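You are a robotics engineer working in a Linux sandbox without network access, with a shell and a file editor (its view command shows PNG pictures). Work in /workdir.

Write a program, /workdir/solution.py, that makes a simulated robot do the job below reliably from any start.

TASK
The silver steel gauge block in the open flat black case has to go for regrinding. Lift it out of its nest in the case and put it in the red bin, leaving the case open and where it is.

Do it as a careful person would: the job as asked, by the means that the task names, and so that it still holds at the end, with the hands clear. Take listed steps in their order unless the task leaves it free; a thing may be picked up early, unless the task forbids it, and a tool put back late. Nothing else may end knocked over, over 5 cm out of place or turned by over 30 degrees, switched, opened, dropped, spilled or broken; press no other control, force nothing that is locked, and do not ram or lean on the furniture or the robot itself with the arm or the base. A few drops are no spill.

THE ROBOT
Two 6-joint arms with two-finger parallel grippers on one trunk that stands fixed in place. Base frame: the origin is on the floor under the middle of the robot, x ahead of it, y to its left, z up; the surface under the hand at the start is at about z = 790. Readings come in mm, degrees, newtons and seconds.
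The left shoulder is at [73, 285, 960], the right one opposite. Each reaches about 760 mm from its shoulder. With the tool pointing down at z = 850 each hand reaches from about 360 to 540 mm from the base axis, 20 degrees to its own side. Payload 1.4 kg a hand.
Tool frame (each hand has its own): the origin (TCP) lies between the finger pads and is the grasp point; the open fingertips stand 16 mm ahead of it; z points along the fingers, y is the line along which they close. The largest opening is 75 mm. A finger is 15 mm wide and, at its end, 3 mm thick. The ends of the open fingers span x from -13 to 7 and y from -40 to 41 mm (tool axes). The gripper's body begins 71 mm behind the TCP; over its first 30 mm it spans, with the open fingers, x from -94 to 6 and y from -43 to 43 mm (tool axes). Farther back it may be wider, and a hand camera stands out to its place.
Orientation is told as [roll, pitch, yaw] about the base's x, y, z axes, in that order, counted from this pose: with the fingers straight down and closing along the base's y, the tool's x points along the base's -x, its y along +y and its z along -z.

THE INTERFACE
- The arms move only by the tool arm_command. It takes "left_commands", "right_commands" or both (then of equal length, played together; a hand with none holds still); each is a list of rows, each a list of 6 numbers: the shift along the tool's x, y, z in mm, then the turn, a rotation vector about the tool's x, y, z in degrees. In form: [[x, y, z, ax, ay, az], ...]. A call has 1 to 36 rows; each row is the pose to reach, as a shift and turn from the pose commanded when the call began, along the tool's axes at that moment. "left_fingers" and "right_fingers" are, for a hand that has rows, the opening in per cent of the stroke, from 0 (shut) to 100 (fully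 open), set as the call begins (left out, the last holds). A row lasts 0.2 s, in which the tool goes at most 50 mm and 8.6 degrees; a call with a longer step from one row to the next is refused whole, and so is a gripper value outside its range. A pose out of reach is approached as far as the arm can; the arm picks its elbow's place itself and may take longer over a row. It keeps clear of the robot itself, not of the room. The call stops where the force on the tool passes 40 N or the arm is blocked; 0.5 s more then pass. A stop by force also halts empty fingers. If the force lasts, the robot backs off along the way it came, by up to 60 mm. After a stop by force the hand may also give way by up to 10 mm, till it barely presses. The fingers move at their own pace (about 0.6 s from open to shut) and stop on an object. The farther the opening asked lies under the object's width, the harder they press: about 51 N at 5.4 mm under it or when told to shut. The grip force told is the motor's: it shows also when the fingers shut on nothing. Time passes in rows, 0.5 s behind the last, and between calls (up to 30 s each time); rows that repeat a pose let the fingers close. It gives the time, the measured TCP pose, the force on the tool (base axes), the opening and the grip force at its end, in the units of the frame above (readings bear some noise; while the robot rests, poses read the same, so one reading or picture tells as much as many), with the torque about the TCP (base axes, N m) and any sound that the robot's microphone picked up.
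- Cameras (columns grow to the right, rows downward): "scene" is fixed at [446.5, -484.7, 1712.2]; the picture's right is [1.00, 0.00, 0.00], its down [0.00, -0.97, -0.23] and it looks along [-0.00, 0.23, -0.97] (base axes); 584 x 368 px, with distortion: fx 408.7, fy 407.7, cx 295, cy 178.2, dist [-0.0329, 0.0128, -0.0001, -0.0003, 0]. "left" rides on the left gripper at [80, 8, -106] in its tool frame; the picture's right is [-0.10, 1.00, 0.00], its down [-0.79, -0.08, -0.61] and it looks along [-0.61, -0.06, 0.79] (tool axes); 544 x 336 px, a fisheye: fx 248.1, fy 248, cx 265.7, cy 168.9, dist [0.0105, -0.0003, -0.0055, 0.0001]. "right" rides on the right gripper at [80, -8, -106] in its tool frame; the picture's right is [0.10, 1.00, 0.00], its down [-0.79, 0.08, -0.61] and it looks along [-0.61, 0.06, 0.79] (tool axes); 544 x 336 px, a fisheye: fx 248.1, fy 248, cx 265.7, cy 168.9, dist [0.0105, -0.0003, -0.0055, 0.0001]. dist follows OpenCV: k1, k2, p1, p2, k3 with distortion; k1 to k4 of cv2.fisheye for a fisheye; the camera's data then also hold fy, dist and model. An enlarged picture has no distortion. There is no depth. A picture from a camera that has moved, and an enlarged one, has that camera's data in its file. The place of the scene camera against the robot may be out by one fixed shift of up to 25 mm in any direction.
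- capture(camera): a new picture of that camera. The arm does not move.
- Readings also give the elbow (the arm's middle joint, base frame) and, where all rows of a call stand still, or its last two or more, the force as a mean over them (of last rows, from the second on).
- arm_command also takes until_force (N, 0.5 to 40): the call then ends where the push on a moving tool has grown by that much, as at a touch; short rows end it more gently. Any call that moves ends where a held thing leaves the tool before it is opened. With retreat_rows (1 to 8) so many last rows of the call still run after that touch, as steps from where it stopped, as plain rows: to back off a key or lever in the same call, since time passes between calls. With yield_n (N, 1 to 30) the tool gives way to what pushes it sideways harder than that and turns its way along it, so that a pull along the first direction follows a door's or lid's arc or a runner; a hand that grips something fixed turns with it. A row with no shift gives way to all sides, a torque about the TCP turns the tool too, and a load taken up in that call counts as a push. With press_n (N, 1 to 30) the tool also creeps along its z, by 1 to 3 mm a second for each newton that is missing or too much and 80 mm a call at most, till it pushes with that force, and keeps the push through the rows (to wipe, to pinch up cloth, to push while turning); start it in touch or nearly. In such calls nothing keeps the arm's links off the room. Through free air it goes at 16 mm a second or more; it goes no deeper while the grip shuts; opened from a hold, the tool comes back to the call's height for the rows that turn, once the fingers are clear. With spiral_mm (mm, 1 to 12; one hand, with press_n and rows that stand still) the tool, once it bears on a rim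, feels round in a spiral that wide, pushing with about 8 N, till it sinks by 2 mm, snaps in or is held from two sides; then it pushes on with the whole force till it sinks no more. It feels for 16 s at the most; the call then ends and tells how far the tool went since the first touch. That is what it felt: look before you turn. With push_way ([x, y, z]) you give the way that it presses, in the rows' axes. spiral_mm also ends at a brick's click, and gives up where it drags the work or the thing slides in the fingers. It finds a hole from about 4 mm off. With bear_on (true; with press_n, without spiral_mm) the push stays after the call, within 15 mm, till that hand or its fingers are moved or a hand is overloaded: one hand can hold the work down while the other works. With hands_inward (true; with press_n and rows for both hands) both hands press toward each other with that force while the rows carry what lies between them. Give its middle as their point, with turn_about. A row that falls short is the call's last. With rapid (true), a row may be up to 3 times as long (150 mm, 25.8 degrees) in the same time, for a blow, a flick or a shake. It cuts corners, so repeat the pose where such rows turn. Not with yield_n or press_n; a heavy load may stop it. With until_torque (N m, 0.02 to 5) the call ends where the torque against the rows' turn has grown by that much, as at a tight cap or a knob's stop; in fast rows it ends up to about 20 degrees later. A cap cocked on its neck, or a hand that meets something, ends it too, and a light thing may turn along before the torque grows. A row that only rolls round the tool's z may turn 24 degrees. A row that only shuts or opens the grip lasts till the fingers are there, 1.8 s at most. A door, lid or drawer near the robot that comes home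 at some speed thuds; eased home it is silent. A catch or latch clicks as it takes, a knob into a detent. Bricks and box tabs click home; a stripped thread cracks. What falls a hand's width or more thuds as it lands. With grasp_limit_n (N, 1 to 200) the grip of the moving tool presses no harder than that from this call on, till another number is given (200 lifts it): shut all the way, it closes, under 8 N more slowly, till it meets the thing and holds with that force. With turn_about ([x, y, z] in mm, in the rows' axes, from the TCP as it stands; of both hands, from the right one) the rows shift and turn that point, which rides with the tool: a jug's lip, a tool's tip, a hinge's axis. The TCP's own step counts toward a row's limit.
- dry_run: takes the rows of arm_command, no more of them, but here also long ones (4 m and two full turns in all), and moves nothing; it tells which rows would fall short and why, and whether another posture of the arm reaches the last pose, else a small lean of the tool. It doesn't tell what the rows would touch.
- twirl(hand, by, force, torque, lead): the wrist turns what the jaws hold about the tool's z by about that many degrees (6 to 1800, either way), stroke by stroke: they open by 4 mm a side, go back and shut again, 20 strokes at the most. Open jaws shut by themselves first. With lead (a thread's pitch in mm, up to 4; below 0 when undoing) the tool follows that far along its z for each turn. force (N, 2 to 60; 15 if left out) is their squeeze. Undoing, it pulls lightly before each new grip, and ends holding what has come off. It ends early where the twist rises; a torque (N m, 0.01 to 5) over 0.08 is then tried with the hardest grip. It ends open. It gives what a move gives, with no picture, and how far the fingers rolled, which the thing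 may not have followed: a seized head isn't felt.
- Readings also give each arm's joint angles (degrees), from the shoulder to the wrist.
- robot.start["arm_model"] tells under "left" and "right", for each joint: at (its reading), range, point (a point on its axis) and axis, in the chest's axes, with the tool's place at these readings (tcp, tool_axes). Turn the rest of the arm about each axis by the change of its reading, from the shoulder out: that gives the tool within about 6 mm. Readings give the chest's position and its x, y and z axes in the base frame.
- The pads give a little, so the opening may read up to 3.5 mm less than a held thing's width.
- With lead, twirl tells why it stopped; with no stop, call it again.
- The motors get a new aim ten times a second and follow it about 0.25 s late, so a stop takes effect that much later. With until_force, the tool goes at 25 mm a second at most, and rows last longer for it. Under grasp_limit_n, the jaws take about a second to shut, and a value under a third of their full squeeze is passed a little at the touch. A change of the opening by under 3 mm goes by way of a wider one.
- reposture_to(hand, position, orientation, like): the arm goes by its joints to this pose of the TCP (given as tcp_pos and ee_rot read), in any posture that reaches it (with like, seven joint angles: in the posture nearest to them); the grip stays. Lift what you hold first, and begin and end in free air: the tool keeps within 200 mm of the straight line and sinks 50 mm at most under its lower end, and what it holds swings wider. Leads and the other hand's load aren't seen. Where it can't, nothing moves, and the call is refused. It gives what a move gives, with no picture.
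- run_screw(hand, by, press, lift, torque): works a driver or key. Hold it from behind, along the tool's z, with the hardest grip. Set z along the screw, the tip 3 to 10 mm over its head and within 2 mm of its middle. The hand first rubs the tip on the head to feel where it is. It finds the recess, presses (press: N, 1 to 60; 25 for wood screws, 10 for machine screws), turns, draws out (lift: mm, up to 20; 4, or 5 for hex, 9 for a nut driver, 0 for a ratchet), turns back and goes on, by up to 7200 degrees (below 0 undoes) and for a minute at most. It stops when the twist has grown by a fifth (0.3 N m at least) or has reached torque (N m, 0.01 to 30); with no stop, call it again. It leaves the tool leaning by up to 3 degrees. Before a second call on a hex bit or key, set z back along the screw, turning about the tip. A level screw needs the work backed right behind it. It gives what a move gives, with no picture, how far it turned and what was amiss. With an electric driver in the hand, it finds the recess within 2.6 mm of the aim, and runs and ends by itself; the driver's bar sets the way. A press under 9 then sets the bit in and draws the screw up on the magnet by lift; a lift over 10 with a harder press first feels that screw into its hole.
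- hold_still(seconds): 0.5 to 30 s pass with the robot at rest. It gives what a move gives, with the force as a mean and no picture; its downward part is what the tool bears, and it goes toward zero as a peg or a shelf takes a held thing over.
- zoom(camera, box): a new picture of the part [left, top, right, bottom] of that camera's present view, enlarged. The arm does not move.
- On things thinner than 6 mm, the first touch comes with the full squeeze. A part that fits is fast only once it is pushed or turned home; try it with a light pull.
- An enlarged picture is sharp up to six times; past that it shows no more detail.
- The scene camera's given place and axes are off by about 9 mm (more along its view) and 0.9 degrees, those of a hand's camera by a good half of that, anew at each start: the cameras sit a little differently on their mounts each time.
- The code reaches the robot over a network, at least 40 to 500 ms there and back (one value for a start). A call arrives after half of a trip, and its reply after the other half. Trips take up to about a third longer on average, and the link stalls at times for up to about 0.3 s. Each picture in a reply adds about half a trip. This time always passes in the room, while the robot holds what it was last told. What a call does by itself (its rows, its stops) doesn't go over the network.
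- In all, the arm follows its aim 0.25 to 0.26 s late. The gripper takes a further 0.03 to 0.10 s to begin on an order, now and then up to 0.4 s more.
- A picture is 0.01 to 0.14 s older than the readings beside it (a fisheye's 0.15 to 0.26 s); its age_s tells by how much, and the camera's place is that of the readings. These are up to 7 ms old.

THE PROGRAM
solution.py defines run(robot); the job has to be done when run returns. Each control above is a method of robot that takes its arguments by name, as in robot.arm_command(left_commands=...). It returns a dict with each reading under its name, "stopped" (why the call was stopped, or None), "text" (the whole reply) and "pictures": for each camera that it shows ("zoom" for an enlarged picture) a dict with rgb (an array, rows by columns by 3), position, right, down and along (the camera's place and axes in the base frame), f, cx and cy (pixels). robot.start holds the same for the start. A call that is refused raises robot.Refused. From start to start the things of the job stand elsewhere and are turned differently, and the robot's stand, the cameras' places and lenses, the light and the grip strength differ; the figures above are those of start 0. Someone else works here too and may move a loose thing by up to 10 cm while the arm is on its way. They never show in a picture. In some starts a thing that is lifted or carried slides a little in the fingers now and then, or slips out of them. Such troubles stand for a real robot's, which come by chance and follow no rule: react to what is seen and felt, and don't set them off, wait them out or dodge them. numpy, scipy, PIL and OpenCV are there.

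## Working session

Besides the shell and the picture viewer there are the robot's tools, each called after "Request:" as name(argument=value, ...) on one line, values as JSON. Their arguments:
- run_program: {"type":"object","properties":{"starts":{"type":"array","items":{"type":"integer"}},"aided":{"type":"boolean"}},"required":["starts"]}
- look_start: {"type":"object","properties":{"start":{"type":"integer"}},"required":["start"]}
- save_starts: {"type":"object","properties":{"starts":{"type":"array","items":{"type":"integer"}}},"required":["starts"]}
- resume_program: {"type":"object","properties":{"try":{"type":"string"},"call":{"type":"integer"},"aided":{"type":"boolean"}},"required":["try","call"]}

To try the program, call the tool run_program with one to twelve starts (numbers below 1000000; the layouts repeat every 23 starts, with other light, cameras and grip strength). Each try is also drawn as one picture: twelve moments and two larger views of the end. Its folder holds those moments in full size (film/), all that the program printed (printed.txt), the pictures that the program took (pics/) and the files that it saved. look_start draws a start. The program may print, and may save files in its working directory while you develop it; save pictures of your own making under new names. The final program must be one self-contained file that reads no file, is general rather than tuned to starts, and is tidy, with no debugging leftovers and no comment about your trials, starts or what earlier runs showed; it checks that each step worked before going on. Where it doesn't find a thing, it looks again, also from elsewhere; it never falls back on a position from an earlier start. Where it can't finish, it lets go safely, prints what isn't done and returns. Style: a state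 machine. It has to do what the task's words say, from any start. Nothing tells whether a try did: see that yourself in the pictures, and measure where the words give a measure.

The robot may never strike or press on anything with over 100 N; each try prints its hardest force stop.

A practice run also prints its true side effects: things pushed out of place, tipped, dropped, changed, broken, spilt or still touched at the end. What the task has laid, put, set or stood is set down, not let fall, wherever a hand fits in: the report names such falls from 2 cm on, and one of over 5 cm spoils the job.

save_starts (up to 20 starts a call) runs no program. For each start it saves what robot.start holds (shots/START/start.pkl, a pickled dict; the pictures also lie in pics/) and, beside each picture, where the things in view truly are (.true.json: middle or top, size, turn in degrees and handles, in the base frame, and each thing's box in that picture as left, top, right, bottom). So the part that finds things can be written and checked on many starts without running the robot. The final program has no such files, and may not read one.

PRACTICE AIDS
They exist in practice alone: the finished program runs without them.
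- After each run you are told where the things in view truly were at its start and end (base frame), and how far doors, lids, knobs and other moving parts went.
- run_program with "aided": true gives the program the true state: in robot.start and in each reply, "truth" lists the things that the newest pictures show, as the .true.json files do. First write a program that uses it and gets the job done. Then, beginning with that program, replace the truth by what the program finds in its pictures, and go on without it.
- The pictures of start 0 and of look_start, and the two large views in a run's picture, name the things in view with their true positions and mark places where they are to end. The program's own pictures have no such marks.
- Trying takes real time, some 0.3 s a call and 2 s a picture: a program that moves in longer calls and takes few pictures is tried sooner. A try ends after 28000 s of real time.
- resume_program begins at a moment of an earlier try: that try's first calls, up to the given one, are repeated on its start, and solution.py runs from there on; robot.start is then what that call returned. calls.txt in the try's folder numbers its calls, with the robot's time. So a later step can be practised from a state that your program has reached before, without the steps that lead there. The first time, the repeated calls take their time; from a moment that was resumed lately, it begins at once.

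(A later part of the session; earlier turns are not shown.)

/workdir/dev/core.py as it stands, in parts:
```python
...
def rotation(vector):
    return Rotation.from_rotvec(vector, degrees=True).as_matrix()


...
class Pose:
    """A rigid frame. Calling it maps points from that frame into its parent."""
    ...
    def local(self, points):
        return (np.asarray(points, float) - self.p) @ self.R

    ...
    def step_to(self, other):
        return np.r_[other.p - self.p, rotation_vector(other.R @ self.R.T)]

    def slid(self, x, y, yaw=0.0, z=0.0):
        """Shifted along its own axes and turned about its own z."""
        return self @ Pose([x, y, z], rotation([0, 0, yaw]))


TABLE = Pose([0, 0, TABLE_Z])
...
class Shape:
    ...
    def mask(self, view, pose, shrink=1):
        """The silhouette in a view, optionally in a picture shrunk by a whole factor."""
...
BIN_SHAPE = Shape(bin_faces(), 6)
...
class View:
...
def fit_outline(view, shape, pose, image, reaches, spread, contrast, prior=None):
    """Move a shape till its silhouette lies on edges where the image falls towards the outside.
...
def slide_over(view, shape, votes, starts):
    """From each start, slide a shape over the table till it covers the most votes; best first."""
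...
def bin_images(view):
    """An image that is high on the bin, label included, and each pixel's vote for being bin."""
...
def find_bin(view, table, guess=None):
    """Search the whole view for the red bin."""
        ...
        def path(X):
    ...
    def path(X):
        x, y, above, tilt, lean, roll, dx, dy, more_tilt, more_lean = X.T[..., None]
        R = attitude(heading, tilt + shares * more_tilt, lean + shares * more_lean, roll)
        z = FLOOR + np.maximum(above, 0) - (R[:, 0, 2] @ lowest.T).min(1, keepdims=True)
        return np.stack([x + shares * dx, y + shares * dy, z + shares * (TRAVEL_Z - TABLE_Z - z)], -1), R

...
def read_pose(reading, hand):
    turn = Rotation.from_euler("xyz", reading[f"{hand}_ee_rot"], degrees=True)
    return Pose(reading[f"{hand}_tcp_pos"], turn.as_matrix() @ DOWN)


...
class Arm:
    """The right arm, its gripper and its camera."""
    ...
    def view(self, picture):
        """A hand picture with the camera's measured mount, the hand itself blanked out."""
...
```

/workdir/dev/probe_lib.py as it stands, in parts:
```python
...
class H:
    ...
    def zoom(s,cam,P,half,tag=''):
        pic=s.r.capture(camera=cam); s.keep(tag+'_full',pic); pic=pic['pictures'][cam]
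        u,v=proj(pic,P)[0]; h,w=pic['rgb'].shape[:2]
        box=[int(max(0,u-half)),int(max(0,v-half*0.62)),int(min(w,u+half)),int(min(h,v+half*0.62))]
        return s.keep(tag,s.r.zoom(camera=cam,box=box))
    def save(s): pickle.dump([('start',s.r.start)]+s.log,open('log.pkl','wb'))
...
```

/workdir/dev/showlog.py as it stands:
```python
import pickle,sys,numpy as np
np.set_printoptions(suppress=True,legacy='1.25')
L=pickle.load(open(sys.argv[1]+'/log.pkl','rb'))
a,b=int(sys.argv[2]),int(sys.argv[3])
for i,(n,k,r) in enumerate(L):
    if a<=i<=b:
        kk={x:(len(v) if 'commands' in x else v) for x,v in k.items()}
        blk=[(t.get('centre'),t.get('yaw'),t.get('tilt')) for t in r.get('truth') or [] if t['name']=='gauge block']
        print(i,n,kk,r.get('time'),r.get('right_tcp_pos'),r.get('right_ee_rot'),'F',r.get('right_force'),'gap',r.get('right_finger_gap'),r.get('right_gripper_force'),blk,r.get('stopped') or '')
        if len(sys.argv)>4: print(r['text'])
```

```bash
cd /workdir
cp solution.py dev/draft1.py
cat dev/core.py > solution.py
cat >> solution.py <<'EOF'

def run(robot):
    np.set_printoptions(suppress=True,legacy='1.25')
    r=robot.start
    pose=read_pose(r,'right')
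    def show(r):
        p=read_pose(r,'right')
        for t in r['truth']:
            if t['name']=='gauge block':
                print(r['time'],r['right_tcp_pos'],r['right_finger_gap'],r['right_gripper_force'],t['centre'],t['yaw'],t['tilt'],p.local(t['centre']).round(1),r['stopped'])
    show(r)
    up=pose.R.T@np.array([0,0,1.0])
    for i in range(14):
        r=robot.arm_command(right_commands=[list(up*12)+[0,0,0]])
        show(r)
        if i in (1,3,5): 
            robot.zoom(camera='right',box=[200,70,330,200])
    for i in range(4):
        show(robot.hold_still(seconds=5))
EOF
```

```text
(no output)
```

Request:
resume_program(try="008_start6", call=29, aided=true)

```text
start 6: the program ran to its end; ended at 65 s after 21 calls; force stops 0; side effects: black case piece3 is still touched; picture: runs/009_start6/film.png
truly, at the start (base frame, mm): gauge block middle [600.0, -118.0, 798.0], turned -90.0 degrees; rework bin top [629.0, -398.0, 794.0], turned 176.0 degrees; gauge case middle [600.0, -80.0, 796.0], turned -90.0 degrees; rework bin middle [629.0, -398.0, 852.0], turned 176.0 degrees; gauge case lid middle [662.0, -80.0, 846.0], turned to 110.0 degrees (shut 0.0, open 110.0)
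truly, at the end (base frame, mm): gauge block middle [592.0, -121.0, 946.0], turned -90.0 degrees; rework bin top [629.0, -398.0, 794.0], turned 176.0 degrees; gauge case lid middle [662.0, -79.0, 846.0], turned to 110.0 degrees (shut 0.0, open 110.0); gauge case middle [600.0, -79.0, 796.0], turned -90.0 degrees; bit case middle [697.0, -79.0, 813.0], turned -86.0 degrees; bit case lid middle [701.0, -79.0, 805.0], turned to -0.0 degrees (shut 0.0, open 110.0); fuse pack middle [737.0, -72.0, 799.0], turned -88.0 degrees; rework bin middle [629.0, -398.0, 852.0], turned 176.0 degrees
truly, parts that move: gauge case lid turns from 0 (shut) to 110 (open) degrees: 110 at the start, 110 to 110 on the way, 110 at the end; bit case lid turns from 0 (shut) to 110 (open) degrees: -0 at the start, -0 to -0 on the way, -0 at the end
29.4 [598.6, -114.0, 817.1] 18.8 51.4 [601.0, -117.0, 798.0] -90.0 0 [ 8.7 -3.5 17.1] None
30.3 [597.1, -114.8, 818.0] 18.8 51.0 [599.0, -118.0, 799.0] -90.0 0 [ 8.9 -3.6 16.8] None
31.1 [592.4, -117.0, 821.0] 18.8 51.1 [593.0, -120.0, 801.0] -90.0 2 [10.1 -3.3 17.2] None
32.2 [591.0, -117.3, 827.7] 18.8 51.1 [592.0, -121.0, 808.0] -90.0 3 [ 9.4 -3.9 17.3] None
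33.0 [592.0, -117.0, 841.3] 18.8 51.4 [593.0, -120.0, 822.0] -90.0 2 [ 9.3 -3.2 16.9] None
34.1 [592.0, -116.7, 853.7] 18.8 50.8 [593.0, -120.0, 834.0] -90.0 3 [ 9.5 -3.5 17.3] None
35.0 [592.4, -117.2, 864.2] 20.0 0.3 [593.0, -120.0, 845.0] -90.0 2 [ 9.5 -3.  16.7] None
36.0 [593.2, -117.4, 877.5] 18.8 51.2 [594.0, -120.0, 854.0] -90.0 3 [11.7 -2.8 20.4] None
36.8 [593.4, -116.7, 890.8] 18.8 51.4 [595.0, -120.0, 868.0] -90.0 3 [10.6 -3.6 20.2] None
37.7 [593.7, -115.9, 904.2] 18.8 51.3 [595.0, -120.0, 881.0] -90.0 2 [11.2 -4.4 20.3] None
38.6 [594.9, -115.8, 922.2] 18.8 51.0 [597.0, -119.0, 900.0] -90.0 2 [10.2 -3.6 19.8] None
39.5 [595.4, -115.9, 940.9] 18.8 50.9 [597.0, -119.0, 919.0] -90.0 1 [10.7 -3.6 19.1] None
40.3 [596.4, -116.0, 954.0] 18.8 51.2 [598.0, -119.0, 932.0] -90.0 1 [10.8 -3.5 19.2] None
41.3 [596.7, -116.3, 964.6] 18.8 51.0 [597.0, -119.0, 942.0] -90.0 1 [12.1 -3.2 19. ] None
42.2 [596.2, -116.7, 972.0] 18.8 51.5 [590.0, -122.0, 939.0] -90.0 3 [23.  -5.9 24.3] None
47.9 [595.4, -116.5, 970.7] 18.8 51.1 [592.0, -121.0, 945.0] -90.0 2 [16.6 -4.9 19.8] None
53.5 [595.6, -116.5, 971.2] 18.8 50.9 [592.0, -121.0, 946.0] -90.0 2 [16.5 -4.9 19.2] None
59.1 [595.7, -116.2, 971.7] 18.8 51.4 [592.0, -121.0, 946.0] -90.0 2 [16.9 -5.3 19.6] None
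64.8 [595.9, -116.2, 972.0] 18.8 51.0 [592.0, -121.0, 946.0] -90.0 2 [17.3 -5.3 19.7] None
```

```bash
cd /workdir && cat > dev/x_head.py <<'EOF'

def show(r):
    p=read_pose(r,'right')
    for t in r['truth']:
        if t['name']=='gauge block':
            print(r['time'],r['right_tcp_pos'],r['right_finger_gap'],r['right_gripper_force'],t['centre'],t['yaw'],t['tilt'],p.local(t['centre']).round(1),r['stopped'] or '')
EOF
cat dev/core.py dev/x_head.py > solution.py
cat >> solution.py <<'EOF'

def run(robot):
    np.set_printoptions(suppress=True,legacy='1.25')
    r=robot.start
    pose=read_pose(r,'right')
    show(r)
    up=pose.R.T@np.array([0,0,1.0])
    for i in range(10):
        r=robot.arm_command(right_commands=[list(up*-10)+[0,0,0]])
        show(r)
    for i in range(2):
        show(robot.hold_still(seconds=3))
EOF
```

```text
(no output)
```

Request:
resume_program(try="008_start8", call=36, aided=true)

```text
start 8: the program ran to its end; ended at 72 s after 12 calls; force stops 0; side effects: black case piece3 is still touched; picture: runs/010_start8/film.png
truly, at the start (base frame, mm): gauge block middle [550.0, -118.0, 798.0], turned -90.0 degrees; rework bin top [490.0, -344.0, 794.0], turned -50.0 degrees; rework bin middle [490.0, -344.0, 852.0], turned -50.0 degrees; gauge case middle [550.0, -80.0, 796.0], turned -90.0 degrees; gauge case lid middle [612.0, -80.0, 846.0], turned to 110.0 degrees (shut 0.0, open 110.0); bit case middle [647.0, -79.0, 813.0], turned -86.0 degrees; bit case lid middle [651.0, -79.0, 805.0], turned to -0.0 degrees (shut 0.0, open 110.0)
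truly, at the end (base frame, mm): gauge block middle [484.0, -348.0, 812.0], turned -50.0 degrees; rework bin top [490.0, -344.0, 794.0], turned -50.0 degrees; rework bin middle [490.0, -344.0, 852.0], turned -50.0 degrees; gauge case middle [550.0, -83.0, 796.0], turned -90.0 degrees; gauge case lid middle [612.0, -83.0, 846.0], turned to 110.0 degrees (shut 0.0, open 110.0); bit case middle [647.0, -79.0, 813.0], turned -86.0 degrees; bit case lid middle [651.0, -79.0, 805.0], turned to -0.0 degrees (shut 0.0, open 110.0); fuse pack middle [687.0, -72.0, 799.0], turned -88.0 degrees; nozzle box middle [765.0, -575.0, 804.0], turned -125.0 degrees
truly, parts that move: gauge case lid turns from 0 (shut) to 110 (open) degrees: 110 at the start, 110 to 110 on the way, 110 at the end; bit case lid turns from 0 (shut) to 110 (open) degrees: -0 at the start, -0 to -0 on the way, -0 at the end
53.5 [483.6, -348.3, 926.3] 18.7 57.1 [484.0, -349.0, 913.0] -50.0 15 [ 4.1 -0.4 12.7] 
54.6 [483.6, -348.1, 916.1] 18.7 57.5 [484.0, -348.0, 903.0] -50.0 15 [ 3.6  0.2 12.6] 
55.6 [483.2, -348.3, 906.2] 18.7 57.1 [483.0, -348.0, 893.0] -50.0 15 [ 3.9  0.8 12.6] 
56.7 [483.5, -348.1, 895.0] 18.7 57.1 [483.0, -348.0, 882.0] -50.0 15 [ 4.2  0.8 12.3] 
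57.8 [483.3, -348.5, 885.2] 18.7 57.6 [484.0, -348.0, 872.0] -50.0 15 [ 3.1  0.3 12.9] 
58.9 [482.6, -348.6, 875.2] 18.7 57.0 [483.0, -348.0, 862.0] -50.0 15 [ 3.3  0.6 12.8] 
60.0 [483.1, -348.5, 865.2] 18.7 56.9 [483.0, -348.0, 852.0] -50.0 15 [ 3.7  0.9 12.6] 
61.1 [483.5, -348.6, 855.6] 18.7 56.9 [484.0, -348.0, 842.0] -50.0 15 [ 3.3  0.5 13.2] 
62.1 [484.0, -348.7, 844.5] 18.7 57.4 [484.0, -348.0, 831.0] -50.0 15 [ 3.6  0.9 13. ] 
63.2 [485.3, -348.6, 836.4] 18.7 57.2 [486.0, -349.0, 823.0] -50.0 15 [ 3.7 -0.3 12.9] 
64.3 [484.3, -348.7, 825.5] 18.7 56.6 [485.0, -348.0, 812.0] -50.0 15 [ 3.1  0.5 13.2] 
68.1 [484.1, -348.7, 825.3] 18.7 56.9 [485.0, -348.0, 812.0] -50.0 15 [ 2.9  0.4 13. ] 
72.0 [484.0, -348.7, 825.1] 18.7 56.7 [484.0, -348.0, 812.0] -50.0 15 [ 3.4  0.9 12.6]
```

```bash
cd /workdir && cat dev/core.py dev/x_head.py > solution.py
cat >> solution.py <<'EOF'

def run(robot):
    np.set_printoptions(suppress=True,legacy='1.25')
    r=robot.start
    pose=read_pose(r,'right')
    show(r)
    up=pose.R.T@np.array([0,0,1.0])
    r=robot.arm_command(right_commands=[list(up*-d)+[0,0,0] for d in (20,40,55)]); show(r)
    r=robot.arm_command(right_commands=[[0]*6]*3,right_fingers=45); show(r); print(r['text'][-300:])
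    r=robot.arm_command(right_commands=[list(up*d)+[0,0,0] for d in (20,40,60,80,100)]); show(r)
EOF
```

```text
(no output)
```

Request:
resume_program(try="008_start8", call=36, aided=true)

```text
start 8: the program ran to its end; ended at 59 s after 3 calls; force stops 0; side effects: black case piece3 was dropped, not set down; gauge block was let fall 6 cm into its place; picture: runs/011_start8/film.png
truly, at the start (base frame, mm): gauge block middle [550.0, -118.0, 798.0], turned -90.0 degrees; rework bin top [490.0, -344.0, 794.0], turned -50.0 degrees; rework bin middle [490.0, -344.0, 852.0], turned -50.0 degrees; gauge case middle [550.0, -80.0, 796.0], turned -90.0 degrees; gauge case lid middle [612.0, -80.0, 846.0], turned to 110.0 degrees (shut 0.0, open 110.0); bit case middle [647.0, -79.0, 813.0], turned -86.0 degrees; bit case lid middle [651.0, -79.0, 805.0], turned to -0.0 degrees (shut 0.0, open 110.0)
truly, at the end (base frame, mm): gauge block middle [484.0, -354.0, 798.0], turned -46.0 degrees; rework bin top [490.0, -344.0, 794.0], turned -50.0 degrees; rework bin middle [490.0, -344.0, 852.0], turned -50.0 degrees; gauge case lid middle [612.0, -83.0, 846.0], turned to 110.0 degrees (shut 0.0, open 110.0); gauge case middle [550.0, -83.0, 796.0], turned -90.0 degrees; bit case middle [647.0, -79.0, 813.0], turned -86.0 degrees; bit case lid middle [651.0, -79.0, 805.0], turned to -0.0 degrees (shut 0.0, open 110.0); fuse pack middle [687.0, -72.0, 799.0], turned -88.0 degrees; nozzle box middle [765.0, -575.0, 804.0], turned -125.0 degrees
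truly, parts that move: gauge case lid turns from 0 (shut) to 110 (open) degrees: 110 at the start, 110 to 110 on the way, 110 at the end; bit case lid turns from 0 (shut) to 110 (open) degrees: -0 at the start, -0 to -0 on the way, -0 at the end
53.5 [483.6, -348.3, 926.3] 18.7 57.1 [484.0, -349.0, 913.0] -50.0 15 [ 4.1 -0.4 12.7] 
55.0 [483.1, -348.0, 871.7] 18.7 57.5 [483.0, -348.0, 858.0] -50.0 15 [ 4.2  0.5 13. ] 
56.7 [482.9, -348.3, 871.2] 33.8 0.0 [484.0, -354.0, 798.0] -46.0 0 [24.6 -2.9 69.1] 
r_gap: 33.8
right_gripper_force: 0.0
right_joint angles: [-6.8, 31.3, 0.0, 88.7, 46.6, 78.6, -45.6]
right_elbow: [216.0, -319.0, 1185.9]
right joints allow a turn about the tool's z of: [170.0, -70.0]
chest position: [-0.0, -0.1, 960.0]
chest axes: [[1.0, 0.0, 0.0], [0.0, 1.0, 0.0], [0.0, 0.0, 1.0]]
58.6 [483.5, -348.0, 958.6] 33.8 0.0 [484.0, -354.0, 798.0] -46.0 0 [ 49.   -2.5 153.1]
```

```bash
cd /workdir && cat dev/core.py dev/x_head.py > solution.py
cat >> solution.py <<'EOF'

def run(robot):
    np.set_printoptions(suppress=True,legacy='1.25')
    r=robot.start
    pose=read_pose(r,'right')
    show(r)
    robot.capture(camera='right'); robot.zoom(camera='right',box=[200,70,330,200])
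    up=pose.R.T@np.array([0,0,1.0])
    r=robot.arm_command(right_commands=[list(up*d)+[0,0,0] for d in np.linspace(0,140,16)[1:]]); show(r)
    robot.zoom(camera='right',box=[200,70,330,200])
    for i in range(6):
        s=-1 if i%2==0 else 1
        w=pose.R.T@np.array([0.5*s,1.0*s,0])
        r=robot.arm_command(right_commands=[list(w*d)+[0,0,0] for d in np.linspace(0,200,16)[1:]]); show(r)
        robot.zoom(camera='right',box=[200,70,330,200])
        if r['right_finger_gap']<5: break
EOF
```

```text
(no output)
```

Request:
resume_program(try="008_start6", call=29, aided=true)

```text
start 6: the program ran to its end; ended at 57 s after 16 calls; force stops 0; side effects: black case piece3 is still touched; picture: runs/012_start6/film.png
truly, at the start (base frame, mm): gauge block middle [600.0, -118.0, 798.0], turned -90.0 degrees; rework bin top [629.0, -398.0, 794.0], turned 176.0 degrees; gauge case middle [600.0, -80.0, 796.0], turned -90.0 degrees; rework bin middle [629.0, -398.0, 852.0], turned 176.0 degrees; gauge case lid middle [662.0, -80.0, 846.0], turned to 110.0 degrees (shut 0.0, open 110.0)
truly, at the end (base frame, mm): gauge block middle [599.0, -122.0, 932.0], turned -90.0 degrees; rework bin top [629.0, -398.0, 794.0], turned 176.0 degrees; gauge case lid middle [662.0, -79.0, 846.0], turned to 110.0 degrees (shut 0.0, open 110.0); gauge case middle [600.0, -79.0, 796.0], turned -90.0 degrees; bit case middle [697.0, -79.0, 813.0], turned -86.0 degrees; bit case lid middle [701.0, -79.0, 805.0], turned to -0.0 degrees (shut 0.0, open 110.0); fuse pack middle [737.0, -72.0, 799.0], turned -88.0 degrees; rework bin middle [629.0, -398.0, 852.0], turned 176.0 degrees
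truly, parts that move: gauge case lid turns from 0 (shut) to 110 (open) degrees: 110 at the start, 110 to 110 on the way, 110 at the end; bit case lid turns from 0 (shut) to 110 (open) degrees: -0 at the start, -0 to -0 on the way, -0 at the end
29.4 [598.6, -114.0, 817.1] 18.8 51.4 [601.0, -117.0, 798.0] -90.0 0 [ 8.7 -3.5 17.1] 
33.5 [596.8, -115.4, 949.9] 18.8 50.9 [598.0, -118.0, 931.0] -90.0 1 [ 9.3 -3.  16.4] 
37.4 [496.3, -314.3, 945.5] 18.8 50.5 [498.0, -313.0, 927.0] -91.0 2 [ 8.4  1.  16.6] 
41.2 [597.0, -116.3, 948.7] 18.8 49.9 [599.0, -121.0, 930.0] -90.0 1 [ 8.5 -5.1 16.6] 
45.0 [496.3, -315.6, 945.1] 18.8 50.9 [498.0, -314.0, 927.0] -91.0 2 [ 8.2  1.3 16.2] 
48.9 [596.7, -117.8, 950.4] 18.8 50.4 [599.0, -123.0, 932.0] -90.0 1 [ 8.1 -5.6 16.5] 
52.8 [497.9, -314.0, 944.8] 18.8 50.7 [500.0, -313.0, 926.0] -91.0 2 [ 8.2  0.7 17.1] 
56.8 [596.8, -117.0, 949.9] 18.8 51.3 [599.0, -122.0, 931.0] -90.0 1 [ 8.4 -5.4 16.9]
```

```bash
cd /workdir && cat dev/core.py dev/x_head.py > solution.py
cat >> solution.py <<'EOF'

def run(robot):
    np.set_printoptions(suppress=True,legacy='1.25')
    r=robot.start
    pose=read_pose(r,'right')
    show(r)
    up=pose.R.T@np.array([0,0,1.0])
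    r=robot.arm_command(right_commands=[list(up*d)+[0,0,0] for d in np.linspace(0,140,8)[1:]]); show(r)
    for i in range(40):
        s=-1 if i%2==0 else 1
        w=pose.R.T@np.array([1.0*s,0.3*s,0])
        r=robot.arm_command(right_commands=[list(w*d)+[0,0,0] for d in np.linspace(0,100,6)[1:]]); show(r)
        if r['right_finger_gap']<5: break
EOF
```

```text
(no output)
```

Request:
resume_program(try="008_start6", call=29, aided=true)

```text
start 6: the program ran to its end; ended at 99 s after 41 calls; force stops 0; side effects: black case piece3 is still touched; picture: runs/013_start6/film.png
truly, at the start (base frame, mm): gauge block middle [600.0, -118.0, 798.0], turned -90.0 degrees; rework bin top [629.0, -398.0, 794.0], turned 176.0 degrees; gauge case middle [600.0, -80.0, 796.0], turned -90.0 degrees; rework bin middle [629.0, -398.0, 852.0], turned 176.0 degrees; gauge case lid middle [662.0, -80.0, 846.0], turned to 110.0 degrees (shut 0.0, open 110.0)
truly, at the end (base frame, mm): gauge block middle [596.0, -117.0, 930.0], turned -90.0 degrees; rework bin top [629.0, -398.0, 794.0], turned 176.0 degrees; gauge case lid middle [662.0, -79.0, 846.0], turned to 110.0 degrees (shut 0.0, open 110.0); gauge case middle [600.0, -79.0, 796.0], turned -90.0 degrees; bit case middle [697.0, -79.0, 813.0], turned -86.0 degrees; bit case lid middle [701.0, -79.0, 805.0], turned to -0.0 degrees (shut 0.0, open 110.0); fuse pack middle [737.0, -72.0, 799.0], turned -88.0 degrees; rework bin middle [629.0, -398.0, 852.0], turned 176.0 degrees
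truly, parts that move: gauge case lid turns from 0 (shut) to 110 (open) degrees: 110 at the start, 110 to 110 on the way, 110 at the end; bit case lid turns from 0 (shut) to 110 (open) degrees: -0 at the start, -0 to -0 on the way, -0 at the end
9.2] 18.8 51.0 [595.0, -116.0, 928.0] -90.0 1 [12.3 -2.9 17.2] 
53.5 [497.8, -147.4, 944.0] 18.8 50.4 [500.0, -153.0, 926.0] -90.0 2 [ 7.6 -5.8 16.4] 
55.1 [594.8, -114.4, 946.5] 18.8 51.2 [596.0, -116.0, 928.0] -90.0 1 [ 9.1 -1.9 16.1] 
56.8 [497.2, -147.0, 941.9] 18.8 51.0 [499.0, -152.0, 924.0] -90.0 2 [ 7.9 -5.2 16.1] 
58.5 [595.2, -114.1, 948.4] 18.8 50.8 [596.0, -116.0, 930.0] -90.0 1 [ 9.4 -2.2 15.8] 
60.1 [498.0, -147.6, 944.2] 18.8 50.9 [500.0, -153.0, 926.0] -90.0 2 [ 7.9 -5.6 16.4] 
61.8 [595.6, -114.8, 947.9] 18.8 50.9 [596.0, -117.0, 928.0] -90.0 1 [10.5 -2.5 16.9] 
63.4 [497.1, -147.9, 942.6] 18.8 51.1 [499.0, -153.0, 924.0] -90.0 2 [ 8.2 -5.3 16.7] 
65.1 [595.3, -114.8, 948.2] 18.8 51.0 [596.0, -117.0, 928.0] -90.0 1 [10.4 -2.5 17.3] 
66.7 [497.9, -147.7, 943.6] 18.8 51.1 [500.0, -153.0, 925.0] -90.0 2 [ 8.  -5.5 16.8] 
68.4 [595.8, -114.0, 947.9] 18.8 50.9 [596.0, -116.0, 927.0] -90.0 1 [11.2 -2.4 17.6] 
70.0 [498.0, -146.4, 942.5] 18.8 50.9 [500.0, -152.0, 924.0] -90.0 2 [ 8.1 -5.8 16.7] 
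71.7 [596.5, -114.5, 946.3] 18.8 51.0 [597.0, -117.0, 926.0] -90.0 1 [10.6 -2.8 17.2] 
73.3 [496.9, -147.4, 944.4] 18.8 51.3 [499.0, -153.0, 926.0] -90.0 2 [ 7.9 -5.8 16.7] 
75.0 [595.8, -115.0, 947.4] 18.8 50.6 [596.0, -117.0, 928.0] -90.0 1 [10.4 -2.3 16.3] 
76.8 [498.2, -149.0, 944.2] 18.8 51.0 [500.0, -154.0, 926.0] -90.0 2 [ 8.1 -5.2 16.3] 
78.5 [596.4, -116.4, 947.8] 18.8 51.1 [597.0, -118.0, 928.0] -90.0 1 [10.3 -1.9 16.9] 
80.1 [496.5, -147.4, 943.0] 18.8 51.1 [499.0, -153.0, 925.0] -90.0 2 [ 7.4 -5.8 16.5] 
81.8 [595.5, -115.6, 947.8] 18.8 51.2 [596.0, -118.0, 928.0] -90.0 1 [10.4 -2.7 16.8] 
83.5 [496.9, -146.8, 942.4] 18.8 51.0 [499.0, -152.0, 924.0] -90.0 2 [ 7.9 -5.4 16.7] 
85.3 [597.0, -113.1, 949.3] 18.8 50.9 [598.0, -115.0, 931.0] -90.0 1 [ 9.2 -2.2 15.8] 
87.0 [497.3, -147.2, 941.6] 18.8 50.6 [499.0, -153.0, 923.0] -90.0 2 [ 8.4 -6.  16.6] 
88.7 [595.3, -113.6, 945.6] 18.8 51.4 [596.0, -116.0, 926.0] -90.0 1 [10.1 -2.7 16.8] 
90.3 [498.3, -146.8, 944.0] 18.8 51.0 [500.0, -152.0, 926.0] -90.0 2 [ 8.  -5.4 16.1] 
92.1 [596.2, -115.3, 947.1] 18.8 51.3 [597.0, -117.0, 928.0] -90.0 1 [ 9.7 -2.  16.4] 
93.7 [496.9, -148.1, 944.9] 18.8 51.1 [499.0, -153.0, 926.0] -90.0 2 [ 8.2 -5.1 17.1] 
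95.5 [595.4, -114.3, 949.0] 18.8 50.9 [596.0, -116.0, 930.0] -90.0 1 [ 9.9 -2.  16.2] 
97.1 [497.6, -146.9, 944.0] 18.8 50.9 [500.0, -152.0, 925.0] -90.0 2 [ 8.  -5.3 17.3] 
98.8 [595.0, -115.0, 948.8] 18.8 51.5 [595.0, -117.0, 929.0] -90.0 1 [10.8 -2.3 16.5]
```

Request:
resume_program(try="008_start8", call=29, aided=true)

```text
start 8: the program ran to its end; ended at 115 s after 41 calls; force stops 0; side effects: black case piece3 is still touched; picture: runs/014_start8/film.png
truly, at the start (base frame, mm): gauge block middle [550.0, -118.0, 798.0], turned -90.0 degrees; rework bin top [490.0, -344.0, 794.0], turned -50.0 degrees; rework bin middle [490.0, -344.0, 852.0], turned -50.0 degrees; gauge case middle [550.0, -80.0, 796.0], turned -90.0 degrees; gauge case lid middle [612.0, -80.0, 846.0], turned to 110.0 degrees (shut 0.0, open 110.0); bit case middle [647.0, -79.0, 813.0], turned -86.0 degrees; bit case lid middle [651.0, -79.0, 805.0], turned to -0.0 degrees (shut 0.0, open 110.0)
truly, at the end (base frame, mm): gauge block middle [547.0, -117.0, 931.0], turned -90.0 degrees; rework bin top [490.0, -344.0, 794.0], turned -50.0 degrees; gauge case lid middle [612.0, -83.0, 846.0], turned to 110.0 degrees (shut 0.0, open 110.0); gauge case middle [550.0, -83.0, 796.0], turned -90.0 degrees; bit case middle [647.0, -79.0, 813.0], turned -86.0 degrees; bit case lid middle [651.0, -79.0, 805.0], turned to -0.0 degrees (shut 0.0, open 110.0); fuse pack middle [687.0, -72.0, 799.0], turned -88.0 degrees; rework bin middle [490.0, -344.0, 852.0], turned -50.0 degrees
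truly, parts that move: gauge case lid turns from 0 (shut) to 110 (open) degrees: 110 at the start, 110 to 110 on the way, 110 at the end; bit case lid turns from 0 (shut) to 110 (open) degrees: -0 at the start, -0 to -0 on the way, -0 at the end
7 57.1 [546.0, -116.0, 932.0] -90.0 1 [ 4.3  0.8 12.9] 
63.8 [446.4, -150.0, 940.5] 18.7 57.4 [450.0, -151.0, 927.0] -90.0 2 [ 3.5 -1.1 13.5] 
65.7 [543.2, -117.5, 944.5] 18.7 56.9 [546.0, -116.0, 931.0] -90.0 1 [ 4.5  1.3 13. ] 
67.6 [445.9, -148.4, 939.2] 18.7 57.0 [449.0, -150.0, 926.0] -90.0 2 [ 3.8 -1.7 13. ] 
69.5 [543.7, -115.7, 943.7] 18.7 57.6 [546.0, -115.0, 931.0] -90.0 1 [ 4.6  0.6 12.1] 
71.4 [446.2, -148.8, 940.9] 18.7 56.7 [449.0, -151.0, 927.0] -90.0 2 [ 4.5 -2.3 13.4] 
73.3 [544.0, -118.2, 943.8] 18.7 56.7 [546.0, -117.0, 931.0] -90.0 1 [ 4.9  1.1 12. ] 
75.2 [445.7, -150.2, 939.1] 18.7 56.6 [449.0, -152.0, 926.0] -90.0 2 [ 3.6 -1.9 13. ] 
77.1 [543.7, -118.5, 943.8] 18.7 56.8 [546.0, -117.0, 930.0] -90.0 1 [ 5.1  1.3 13. ] 
79.0 [445.8, -148.8, 938.7] 18.7 57.2 [449.0, -150.0, 925.0] -90.0 2 [ 4.  -1.3 13.5] 
80.8 [543.5, -118.8, 945.4] 18.7 56.5 [546.0, -118.0, 932.0] -90.0 1 [ 4.7  0.7 12.8] 
82.7 [446.3, -149.3, 940.6] 18.7 57.2 [450.0, -151.0, 927.0] -90.0 2 [ 3.5 -1.8 13.6] 
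84.5 [543.8, -118.6, 942.7] 18.7 56.8 [546.0, -117.0, 930.0] -90.0 1 [ 4.7  1.5 12. ] 
86.4 [446.0, -149.4, 939.3] 18.7 57.4 [449.0, -151.0, 926.0] -90.0 2 [ 4.  -1.7 13. ] 
88.3 [543.7, -118.4, 943.8] 18.7 57.1 [546.0, -117.0, 931.0] -90.0 1 [ 4.6  1.3 12.2] 
90.1 [446.2, -148.4, 940.9] 18.7 57.5 [449.0, -150.0, 927.0] -90.0 2 [ 4.5 -1.7 13.4] 
92.0 [544.9, -118.3, 944.4] 18.7 57.5 [547.0, -117.0, 931.0] -90.0 1 [ 5.1  1.1 12.6] 
93.9 [446.4, -148.7, 940.7] 18.7 56.9 [450.0, -151.0, 927.0] -90.0 2 [ 3.7 -2.4 13.7] 
95.8 [543.8, -118.9, 945.8] 18.7 57.0 [546.0, -118.0, 932.0] -90.0 1 [ 5.2  0.8 13. ] 
97.6 [446.1, -149.9, 939.0] 18.7 57.0 [449.0, -151.0, 926.0] -90.0 2 [ 3.9 -1.2 12.7] 
99.5 [544.4, -117.1, 943.2] 18.7 57.0 [547.0, -116.0, 930.0] -90.0 1 [ 4.6  1.  12.7] 
101.4 [446.0, -148.5, 940.2] 18.7 57.2 [449.0, -150.0, 927.0] -90.0 2 [ 3.9 -1.6 12.9] 
103.3 [545.1, -116.1, 945.0] 18.7 56.8 [548.0, -115.0, 932.0] -90.0 1 [ 4.2  1.  12.7] 
105.2 [445.8, -149.0, 941.4] 18.7 57.0 [449.0, -151.0, 928.0] -90.0 2 [ 3.9 -2.1 13.2] 
107.2 [543.1, -117.0, 946.1] 18.7 56.9 [546.0, -116.0, 933.0] -90.0 1 [ 4.3  0.9 12.7] 
109.1 [445.7, -151.5, 939.8] 18.7 56.8 [449.0, -153.0, 926.0] -90.0 2 [ 4.  -1.6 13.6] 
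111.0 [543.2, -117.1, 943.7] 18.7 57.5 [546.0, -116.0, 931.0] -90.0 1 [ 4.1  1.  12.3] 
112.9 [444.8, -148.4, 939.9] 18.7 56.6 [448.0, -150.0, 926.0] -90.0 2 [ 4.1 -1.7 13.6] 
114.8 [544.4, -117.8, 944.0] 18.7 57.0 [547.0, -117.0, 931.0] -90.0 1 [ 4.5  0.7 12.5]
```

```bash
cd /workdir && cp dev/draft1.py solution.py
python3 - <<'EOF'
from PIL import Image
fs=['runs/007_start0/pics/002_scene.png','runs/007_start0/pics/007_right.png','runs/007_start0/pics/012_right.png','runs/007_start0/pics/023_right.png','runs/007_start1/pics/'+sorted(f for f in __import__('os').listdir('runs/007_start1/pics') if f.endswith('right.png'))[-1],'runs/007_start5/pics/'+sorted(f for f in __import__('os').listdir('runs/007_start5/pics') if f.endswith('right.png'))[-1]]
W=Image.new('RGB',(584*2,368*3))
for i,f in enumerate(fs): W.paste(Image.open(f),(584*(i%2),368*(i//2)))
W.save('/tmp/a.png')
EOF
cat dev/t4.py | head -60; cat dev/t5.py
```

```text
import sys,pickle,json,time
exec(''.join(open(f'dev/{n}.py').read() for n in('p1_geom','p2_vision','p3_plan'))); np.set_printoptions(suppress=True,precision=0,linewidth=200)
for i in range(23):
    s=pickle.load(open(f'shots/{i}/start.pkl','rb')); T={t['name']:t for t in json.load(open(f'shots/{i}/pics/000_scene.true.json'))['things'] if 'centre' in t}
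    b=T['gauge block']['centre']; block=Pose(b[:2]+[803]); case=Pose([b[0],b[1]+38,790]); B=Pose(T['rework bin']['centre'][:2]+[790],rotation([0,0,T['rework bin']['yaw']]))
    t=time.time(); g=plan_grasp(block,case,B); t1=time.time(); r=plan_release(B,g.poses[0].inverse(),20); t2=time.time()
    print(i,'G c%.0f clr%.1f gap%.1f'%(g.cost,g.clearance,g.gap),stance_of(block@g.poses[0]),stance_of(block@g.poses[-1]),'R c%.0f clr%.0f'%(r.cost,r.clearance),stance_of(B@r.poses[0]),r.poses[0].p,'%.1f %.1f'%(t1-t,t2-t1))
for i in range(40):
    s=pickle.load(open(f'shots/{i}/start.pkl','rb')); T={t['name']:t for t in json.load(open(f'shots/{i}/pics/000_scene.true.json'))['things'] if 'centre' in t}
    print(i,[int(np.linalg.norm((p.p-T['gauge block']['centre'])[:2])) for p in case_places(View(s['pictures']['scene']))],end='; ')
import sys,pickle,glob,time; sys.path.insert(0,'dev')
from core import *
np.set_printoptions(suppress=True,precision=1,linewidth=200)
class Rb: pass
for f in sorted(glob.glob('runs/00[56]*/log.pkl')):
    L=dict(pickle.load(open(f,'rb'))); r=Rb(); r.start=L['start']
    for tag in ['case_hi','bin_hi','bin_back','v1','v2','v3']:
        if tag not in L: continue
        a=Arm(r); v=View(L[tag]['pictures']['right']); tool=v.pose@a.told_mount.inverse(); fit=fit_fingers(v,tool,75.)
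        a.view(L[tag]['pictures']['right']); v=a.view(L[tag]['pictures']['right']); b=find_bin(v,TABLE); T=[t for t in r.start['truth'] if t['name']=='rework bin'][0]
        print(f[5:16],tag,(tool.R.T@tool.step_to(fit.pose)[:3],tool.step_to(fit.pose)[3:],round(float(fit.share),2),fit.count) if fit else None,'bin',(Pose(T['top'][:2]+[790],rotation([0,0,T['yaw']])).step_to(b.pose),round(float(b.share),2)) if b else None)
t=time.time(); print(stance_of(a.vantage(Pose([666,-315,790],rotation([0,0,15]))(BIN_SHAPE.corners),280)),stance_of(a.vantage(Pose([442,-361,790],rotation([0,0,92]))(BIN_SHAPE.corners),280)),stance_of(a.vantage(Pose([600,-118,790])(rectangle(80,90,0)),230)),time.time()-t)
```

View /tmp/a.png

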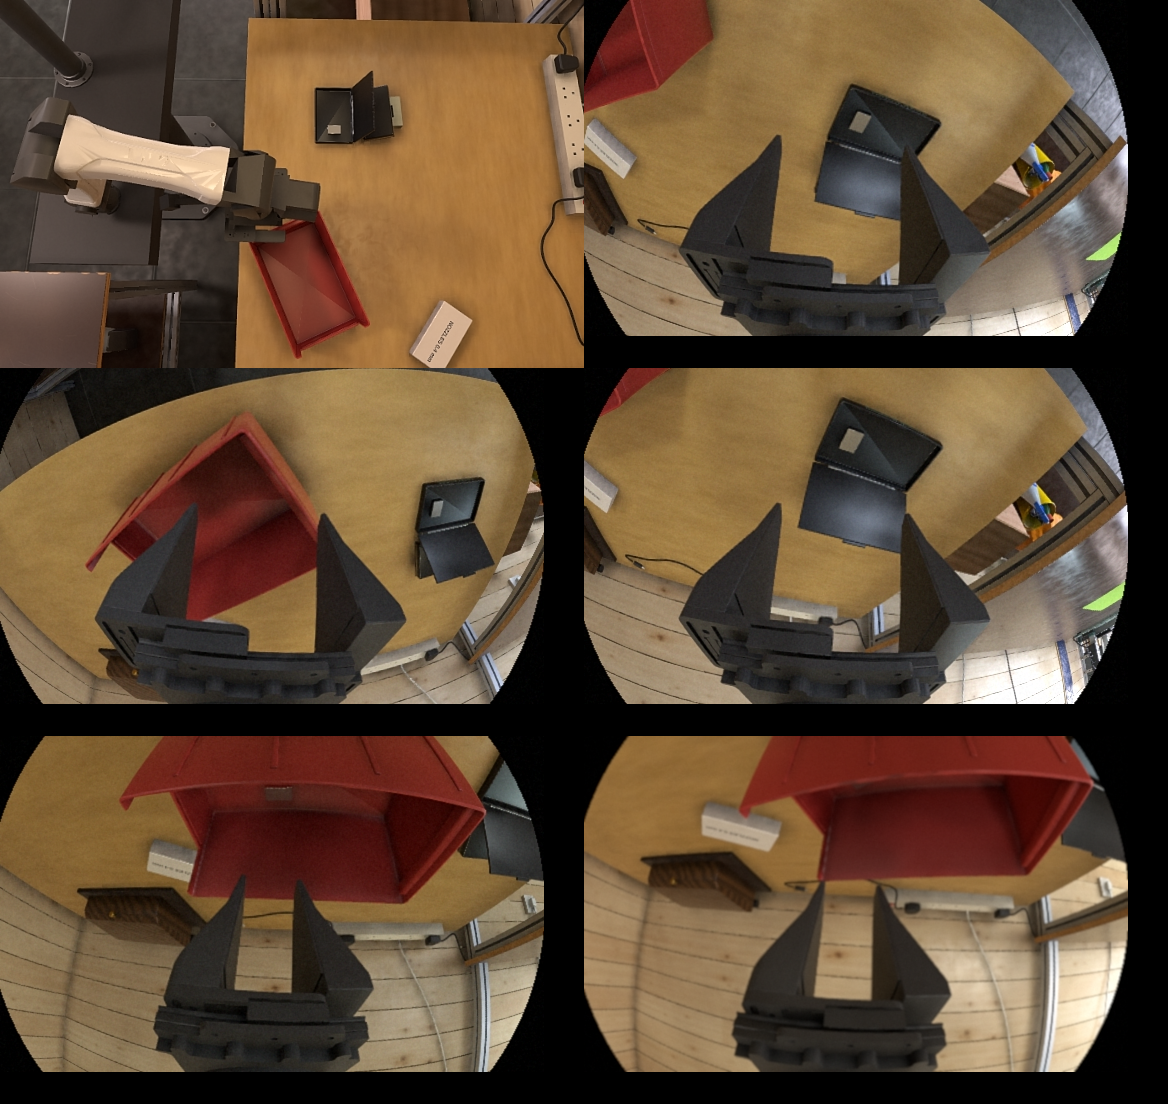

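```bash
cd /workdir && cat > dev/t6.py <<'EOF'
# front/back hypotheses of the bin in hand views
import sys,pickle,glob,time; sys.path.insert(0,'dev')
from core import *
import core
np.set_printoptions(suppress=True,precision=1,linewidth=200)
class Rb: pass
def views():
    for f in sorted(glob.glob('runs/00[56]*/log.pkl')):
        L=dict(pickle.load(open(f,'rb'))); r=Rb(); r.start=L['start']
        for tag in ['case_hi','bin_hi','bin_back','v1','v2','v3']:
            if tag not in L: continue
            a=Arm(r); a.view(L[tag]['pictures']['right']); v=a.view(L[tag]['pictures']['right'])
            T=[t for t in r.start['truth'] if t['name']=='rework bin'][0]
            yield f[5:16]+' '+tag,v,Pose(T['top'][:2]+[790],rotation([0,0,T['yaw']]))
    for f in sorted(glob.glob('runs/00[78]*/log.pkl')):
        L=pickle.load(open(f,'rb')); r=Rb(); r.start=L[0][2]; a=Arm(r)
        c=[x for x in L if x[0]=='capture' and x[1]['camera']=='right'][0]
        a.view(c[2]['pictures']['right']); v=a.view(c[2]['pictures']['right'])
        T=[t for t in r.start['truth'] if t['name']=='rework bin'][0]
        yield f[5:16],v,Pose(T['top'][:2]+[790],rotation([0,0,T['yaw']]))
if __name__=='__main__':
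  for name,v,B in views():
    image,votes=bin_images(v); out=[]
    for yaw in (0,180):
        p=slide_over(v,BIN_SHAPE,votes,[B.slid(0,0,yaw)])[0]
        f=fit_outline(v,BIN_SHAPE,p,image,(16,12,8,6,4,3,3),(25,25,10,3,3,15),0.04)
        m=BIN_SHAPE.mask(v,f.pose)>0
        out.append('%s sh %.2f n %d wrong %d/%d'%(B.slid(0,0,yaw).step_to(f.pose),f.share,f.count,(votes[m]<-.5).sum(),(votes[~m]>.5).sum()))
    b=find_bin(v,TABLE)
    print(name,b and round(B.step_to(b.pose)[5]),'|',' | '.join(out))
EOF
python3 dev/t6.py
```

```text
005_start13 case_hi 177 | [-7.  10.2  3.1 -0.  -0.7 -3.1] sh 1.00 n 118 wrong 246/121 | [-7.2 10.1  3.3 -0.3 -0.5 -3.3] sh 0.97 n 110 wrong 239/126
005_start13 bin_hi -3 | [  6.  -15.3   5.4  -1.6  -1.5  -3. ] sh 0.96 n 143 wrong 1048/6 | [ -1.7 -21.4   5.9  -1.9  -2.4  -2.4] sh 0.80 n 97 wrong 2937/68
005_start13 bin_back -3 | [  3.4 -22.6   7.7  -2.6  -1.2  -3.2] sh 0.96 n 171 wrong 1369/20 | [  3.2 -22.2   7.9  -2.2  -1.   -3. ] sh 0.99 n 160 wrong 1547/18
005_start18 case_hi 0 | [-7.6 -7.2 -3.5 -0.8  1.5  0. ] sh 1.00 n 73 wrong 177/79 | [-7.3 -7.5 -3.7 -1.1  1.4  0. ] sh 0.81 n 79 wrong 206/347
005_start18 bin_hi -1 | [-8.3 -0.4 -9.  -0.7  3.  -0.7] sh 0.99 n 177 wrong 412/30 | [-8.5  0.1 -8.3 -0.3  2.7 -0.6] sh 0.81 n 149 wrong 390/983
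005_start18 bin_back 179 | [ -9.   -0.2 -10.   -0.6   2.3  -1.1] sh 0.96 n 135 wrong 347/24 | [ -8.7  -0.3 -10.6  -0.5   2.4  -0.9] sh 0.95 n 134 wrong 329/39
005_start21 case_hi 1 | [-2.2  3.2 -2.3  0.7  1.5  0.2] sh 0.91 n 204 wrong 593/106 | [-1.8  3.1 -2.1  0.6  1.2  0.2] sh 0.77 n 179 wrong 513/1916
005_start21 bin_hi 0 | [-5.4 -0.4 -5.1  0.1  1.6  0.1] sh 0.99 n 110 wrong 559/27 | [-5.6 -0.3 -5.1  0.1  1.7  0.1] sh 0.64 n 89 wrong 511/2671
005_start21 bin_back 0 | [-4.1 -0.8 -6.1  0.4  1.3  0.2] sh 0.96 n 120 wrong 2053/48 | [-4.2 -0.7 -6.2  0.4  1.4  0.2] sh 0.68 n 98 wrong 2016/2214
005_start5/ case_hi 0 | [ 12.6   8.8 -12.6   1.3  -0.6   0.5] sh 0.91 n 127 wrong 478/88 | [ 12.4   8.9 -13.5   1.6   0.2   0.4] sh 0.90 n 119 wrong 1242/91
005_start5/ bin_hi 0 | [11.5  7.5 -9.1  1.8 -0.2  0.5] sh 0.92 n 130 wrong 612/95 | [11.5  7.3 -9.9  2.   0.5  0.5] sh 0.91 n 121 wrong 1370/92
005_start5/ bin_back -91 | [11.7 11.5 -7.9  1.8  0.2  0.7] sh 0.99 n 81 wrong 240/0 | [11.9 11.1 -8.5  1.5  0.6  0.4] sh 0.97 n 76 wrong 217/0
006_start1/ v1 2 | [10.4  6.6  7.6  0.6 -2.2  2. ] sh 0.99 n 138 wrong 500/7 | [11.3  6.1  7.1  0.4 -2.6  1.9] sh 0.90 n 129 wrong 881/239
006_start1/ v2 2 | [ 7.9 -0.8  6.4  0.3 -0.2  1.9] sh 0.99 n 66 wrong 364/58 | [ 7.3 -1.5  8.2 -0.1 -1.1  1.5] sh 0.89 n 76 wrong 376/160
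006_start1/ v3 -177 | [ 7.3 10.4  2.   2.4 -1.   2.8] sh 0.99 n 91 wrong 321/0 | [ 7.4 10.4  2.   2.2 -1.1  2.5] sh 0.98 n 80 wrong 310/0
006_start20 v1 -1 | [ 7.2 -1.9  8.3 -0.9 -1.7 -1.2] sh 0.99 n 154 wrong 592/11 | [ 7.1 -1.7  9.1 -1.  -2.2 -1.3] sh 0.71 n 126 wrong 551/2084
006_start20 v2 -2 | [ 8.  -9.2  0.3 -1.  -1.7 -1.5] sh 1.00 n 124 wrong 242/22 | [ 7.8 -9.2  0.4 -1.  -1.6 -1.5] sh 0.73 n 101 wrong 233/1271
006_start20 v3 -1 | [ 8.6 -3.6  7.8 -0.3 -2.  -1.4] sh 0.97 n 103 wrong 956/0 | [ 8.5 -3.5  7.8 -0.2 -2.1 -1.3] sh 0.78 n 105 wrong 963/415
006_start5/ v1 1 | [ 6.2 10.5 -2.   1.4 -0.8  1.1] sh 0.93 n 139 wrong 526/26 | [ 8.8  9.8 -3.5  1.2 -2.   0.5] sh 0.82 n 124 wrong 744/472
006_start5/ v2 180 | [ 4.8  3.7  4.6  0.9 -0.9 -0.1] sh 0.89 n 79 wrong 182/81 | [ 4.1  2.6  5.8  0.5 -1.4 -0.6] sh 0.88 n 74 wrong 202/71
006_start5/ v3 1 | [ 5.4  6.8 -6.8  1.4 -0.5  0.9] sh 0.99 n 133 wrong 302/15 | [ 5.6  6.6 -6.8  1.2 -0.7  0.8] sh 0.98 n 113 wrong 562/0
006_start6/ v1 -1 | [ 8.6 -5.2  8.7 -1.4 -1.9 -0.9] sh 0.99 n 139 wrong 557/2 | [10.4 -4.2  7.5 -0.9 -2.7 -0.4] sh 0.89 n 125 wrong 665/528
006_start6/ v2 -1 | [  6.4 -12.4   3.6  -1.9  -2.2  -0.6] sh 0.95 n 99 wrong 422/392 | [  6.1 -12.4   3.8  -1.7  -2.1  -0.6] sh 0.99 n 82 wrong 790/393
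006_start6/ v3 178 | [ 8.4  1.3  7.2 -1.  -2.2 -1.7] sh 0.99 n 144 wrong 297/0 | [ 9.2  1.2  7.2 -1.  -2.9 -1.6] sh 0.99 n 133 wrong 284/0
007_start0/ 0 | [  0.5 -18.8   1.4  -4.3  -0.    0.1] sh 0.98 n 175 wrong 1397/20 | [-8.5  1.3  2.6 -2.8 -4.4 -0.3] sh 0.59 n 101 wrong 3521/279
007_start1/ 1 | [ 6.7  0.3  6.6  0.1 -1.   1.1] sh 1.00 n 170 wrong 831/6 | [ 8.1  0.1  5.3  0.  -1.9  1.1] sh 0.72 n 121 wrong 1787/1713
007_start5/ 1 | [ 3.9  3.8 -1.1  0.7 -0.3  0.5] sh 0.89 n 153 wrong 932/48 | [ 5.7  2.5 -2.3  0.6 -0.9  0.7] sh 0.79 n 122 wrong 1548/1388
008_start10 -1 | [-12.8   0.4  -4.9  -0.    3.5  -1.2] sh 0.98 n 168 wrong 1568/20 | [-26.5 -19.4  -1.6  -1.2  -0.6   0.5] sh 0.70 n 98 wrong 3595/386
008_start2/ 3 | [-22.8   9.  -11.9   0.6   6.6   2.5] sh 0.97 n 176 wrong 874/66 | [-22.8   9.6 -11.8   1.4   6.6   2.6] sh 0.81 n 147 wrong 985/1199
008_start3/ 1 | [-7.5 -2.5 -4.2 -0.8  2.1  1.1] sh 0.93 n 138 wrong 1794/66 | [-17.3  19.7  -3.6   1.2  -2.2  -0.2] sh 0.68 n 84 wrong 3463/357
008_start4/ 2 | [-11.4  -8.9  -5.7  -2.1   2.    2. ] sh 1.00 n 136 wrong 517/8 | [-69.6 -12.7  -4.   -1.9   1.5   1.9] sh 0.86 n 71 wrong 1166/798
008_start6/ 0 | [ 6.9 -6.2  5.7 -0.4 -1.  -0.1] sh 0.97 n 155 wrong 1009/7 | [ 7.1 -5.9  5.5 -0.4 -1.1 -0.2] sh 0.80 n 124 wrong 2666/890
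008_start7/ 1 | [ 13.7 -18.    6.7  -1.1  -2.7   0.8] sh 0.97 n 148 wrong 868/11 | [ 13.1 -19.5   6.4  -2.4  -2.2  -0.4] sh 0.74 n 117 wrong 1432/2064
008_start8/ 0 | [-1.4  1.4  0.   0.9 -0.  -0.3] sh 0.99 n 160 wrong 788/16 | [ 1.1  3.4  0.3  0.7 -0.6 -0.5] sh 0.78 n 125 wrong 744/1051
008_start9/ 2 | [ -2.9 -12.6  -3.7  -2.8   1.1   1.8] sh 0.97 n 111 wrong 1020/30 | [  6.5 -38.8 -10.8   0.9   2.5   7.4] sh 0.48 n 68 wrong 1003/3097
```

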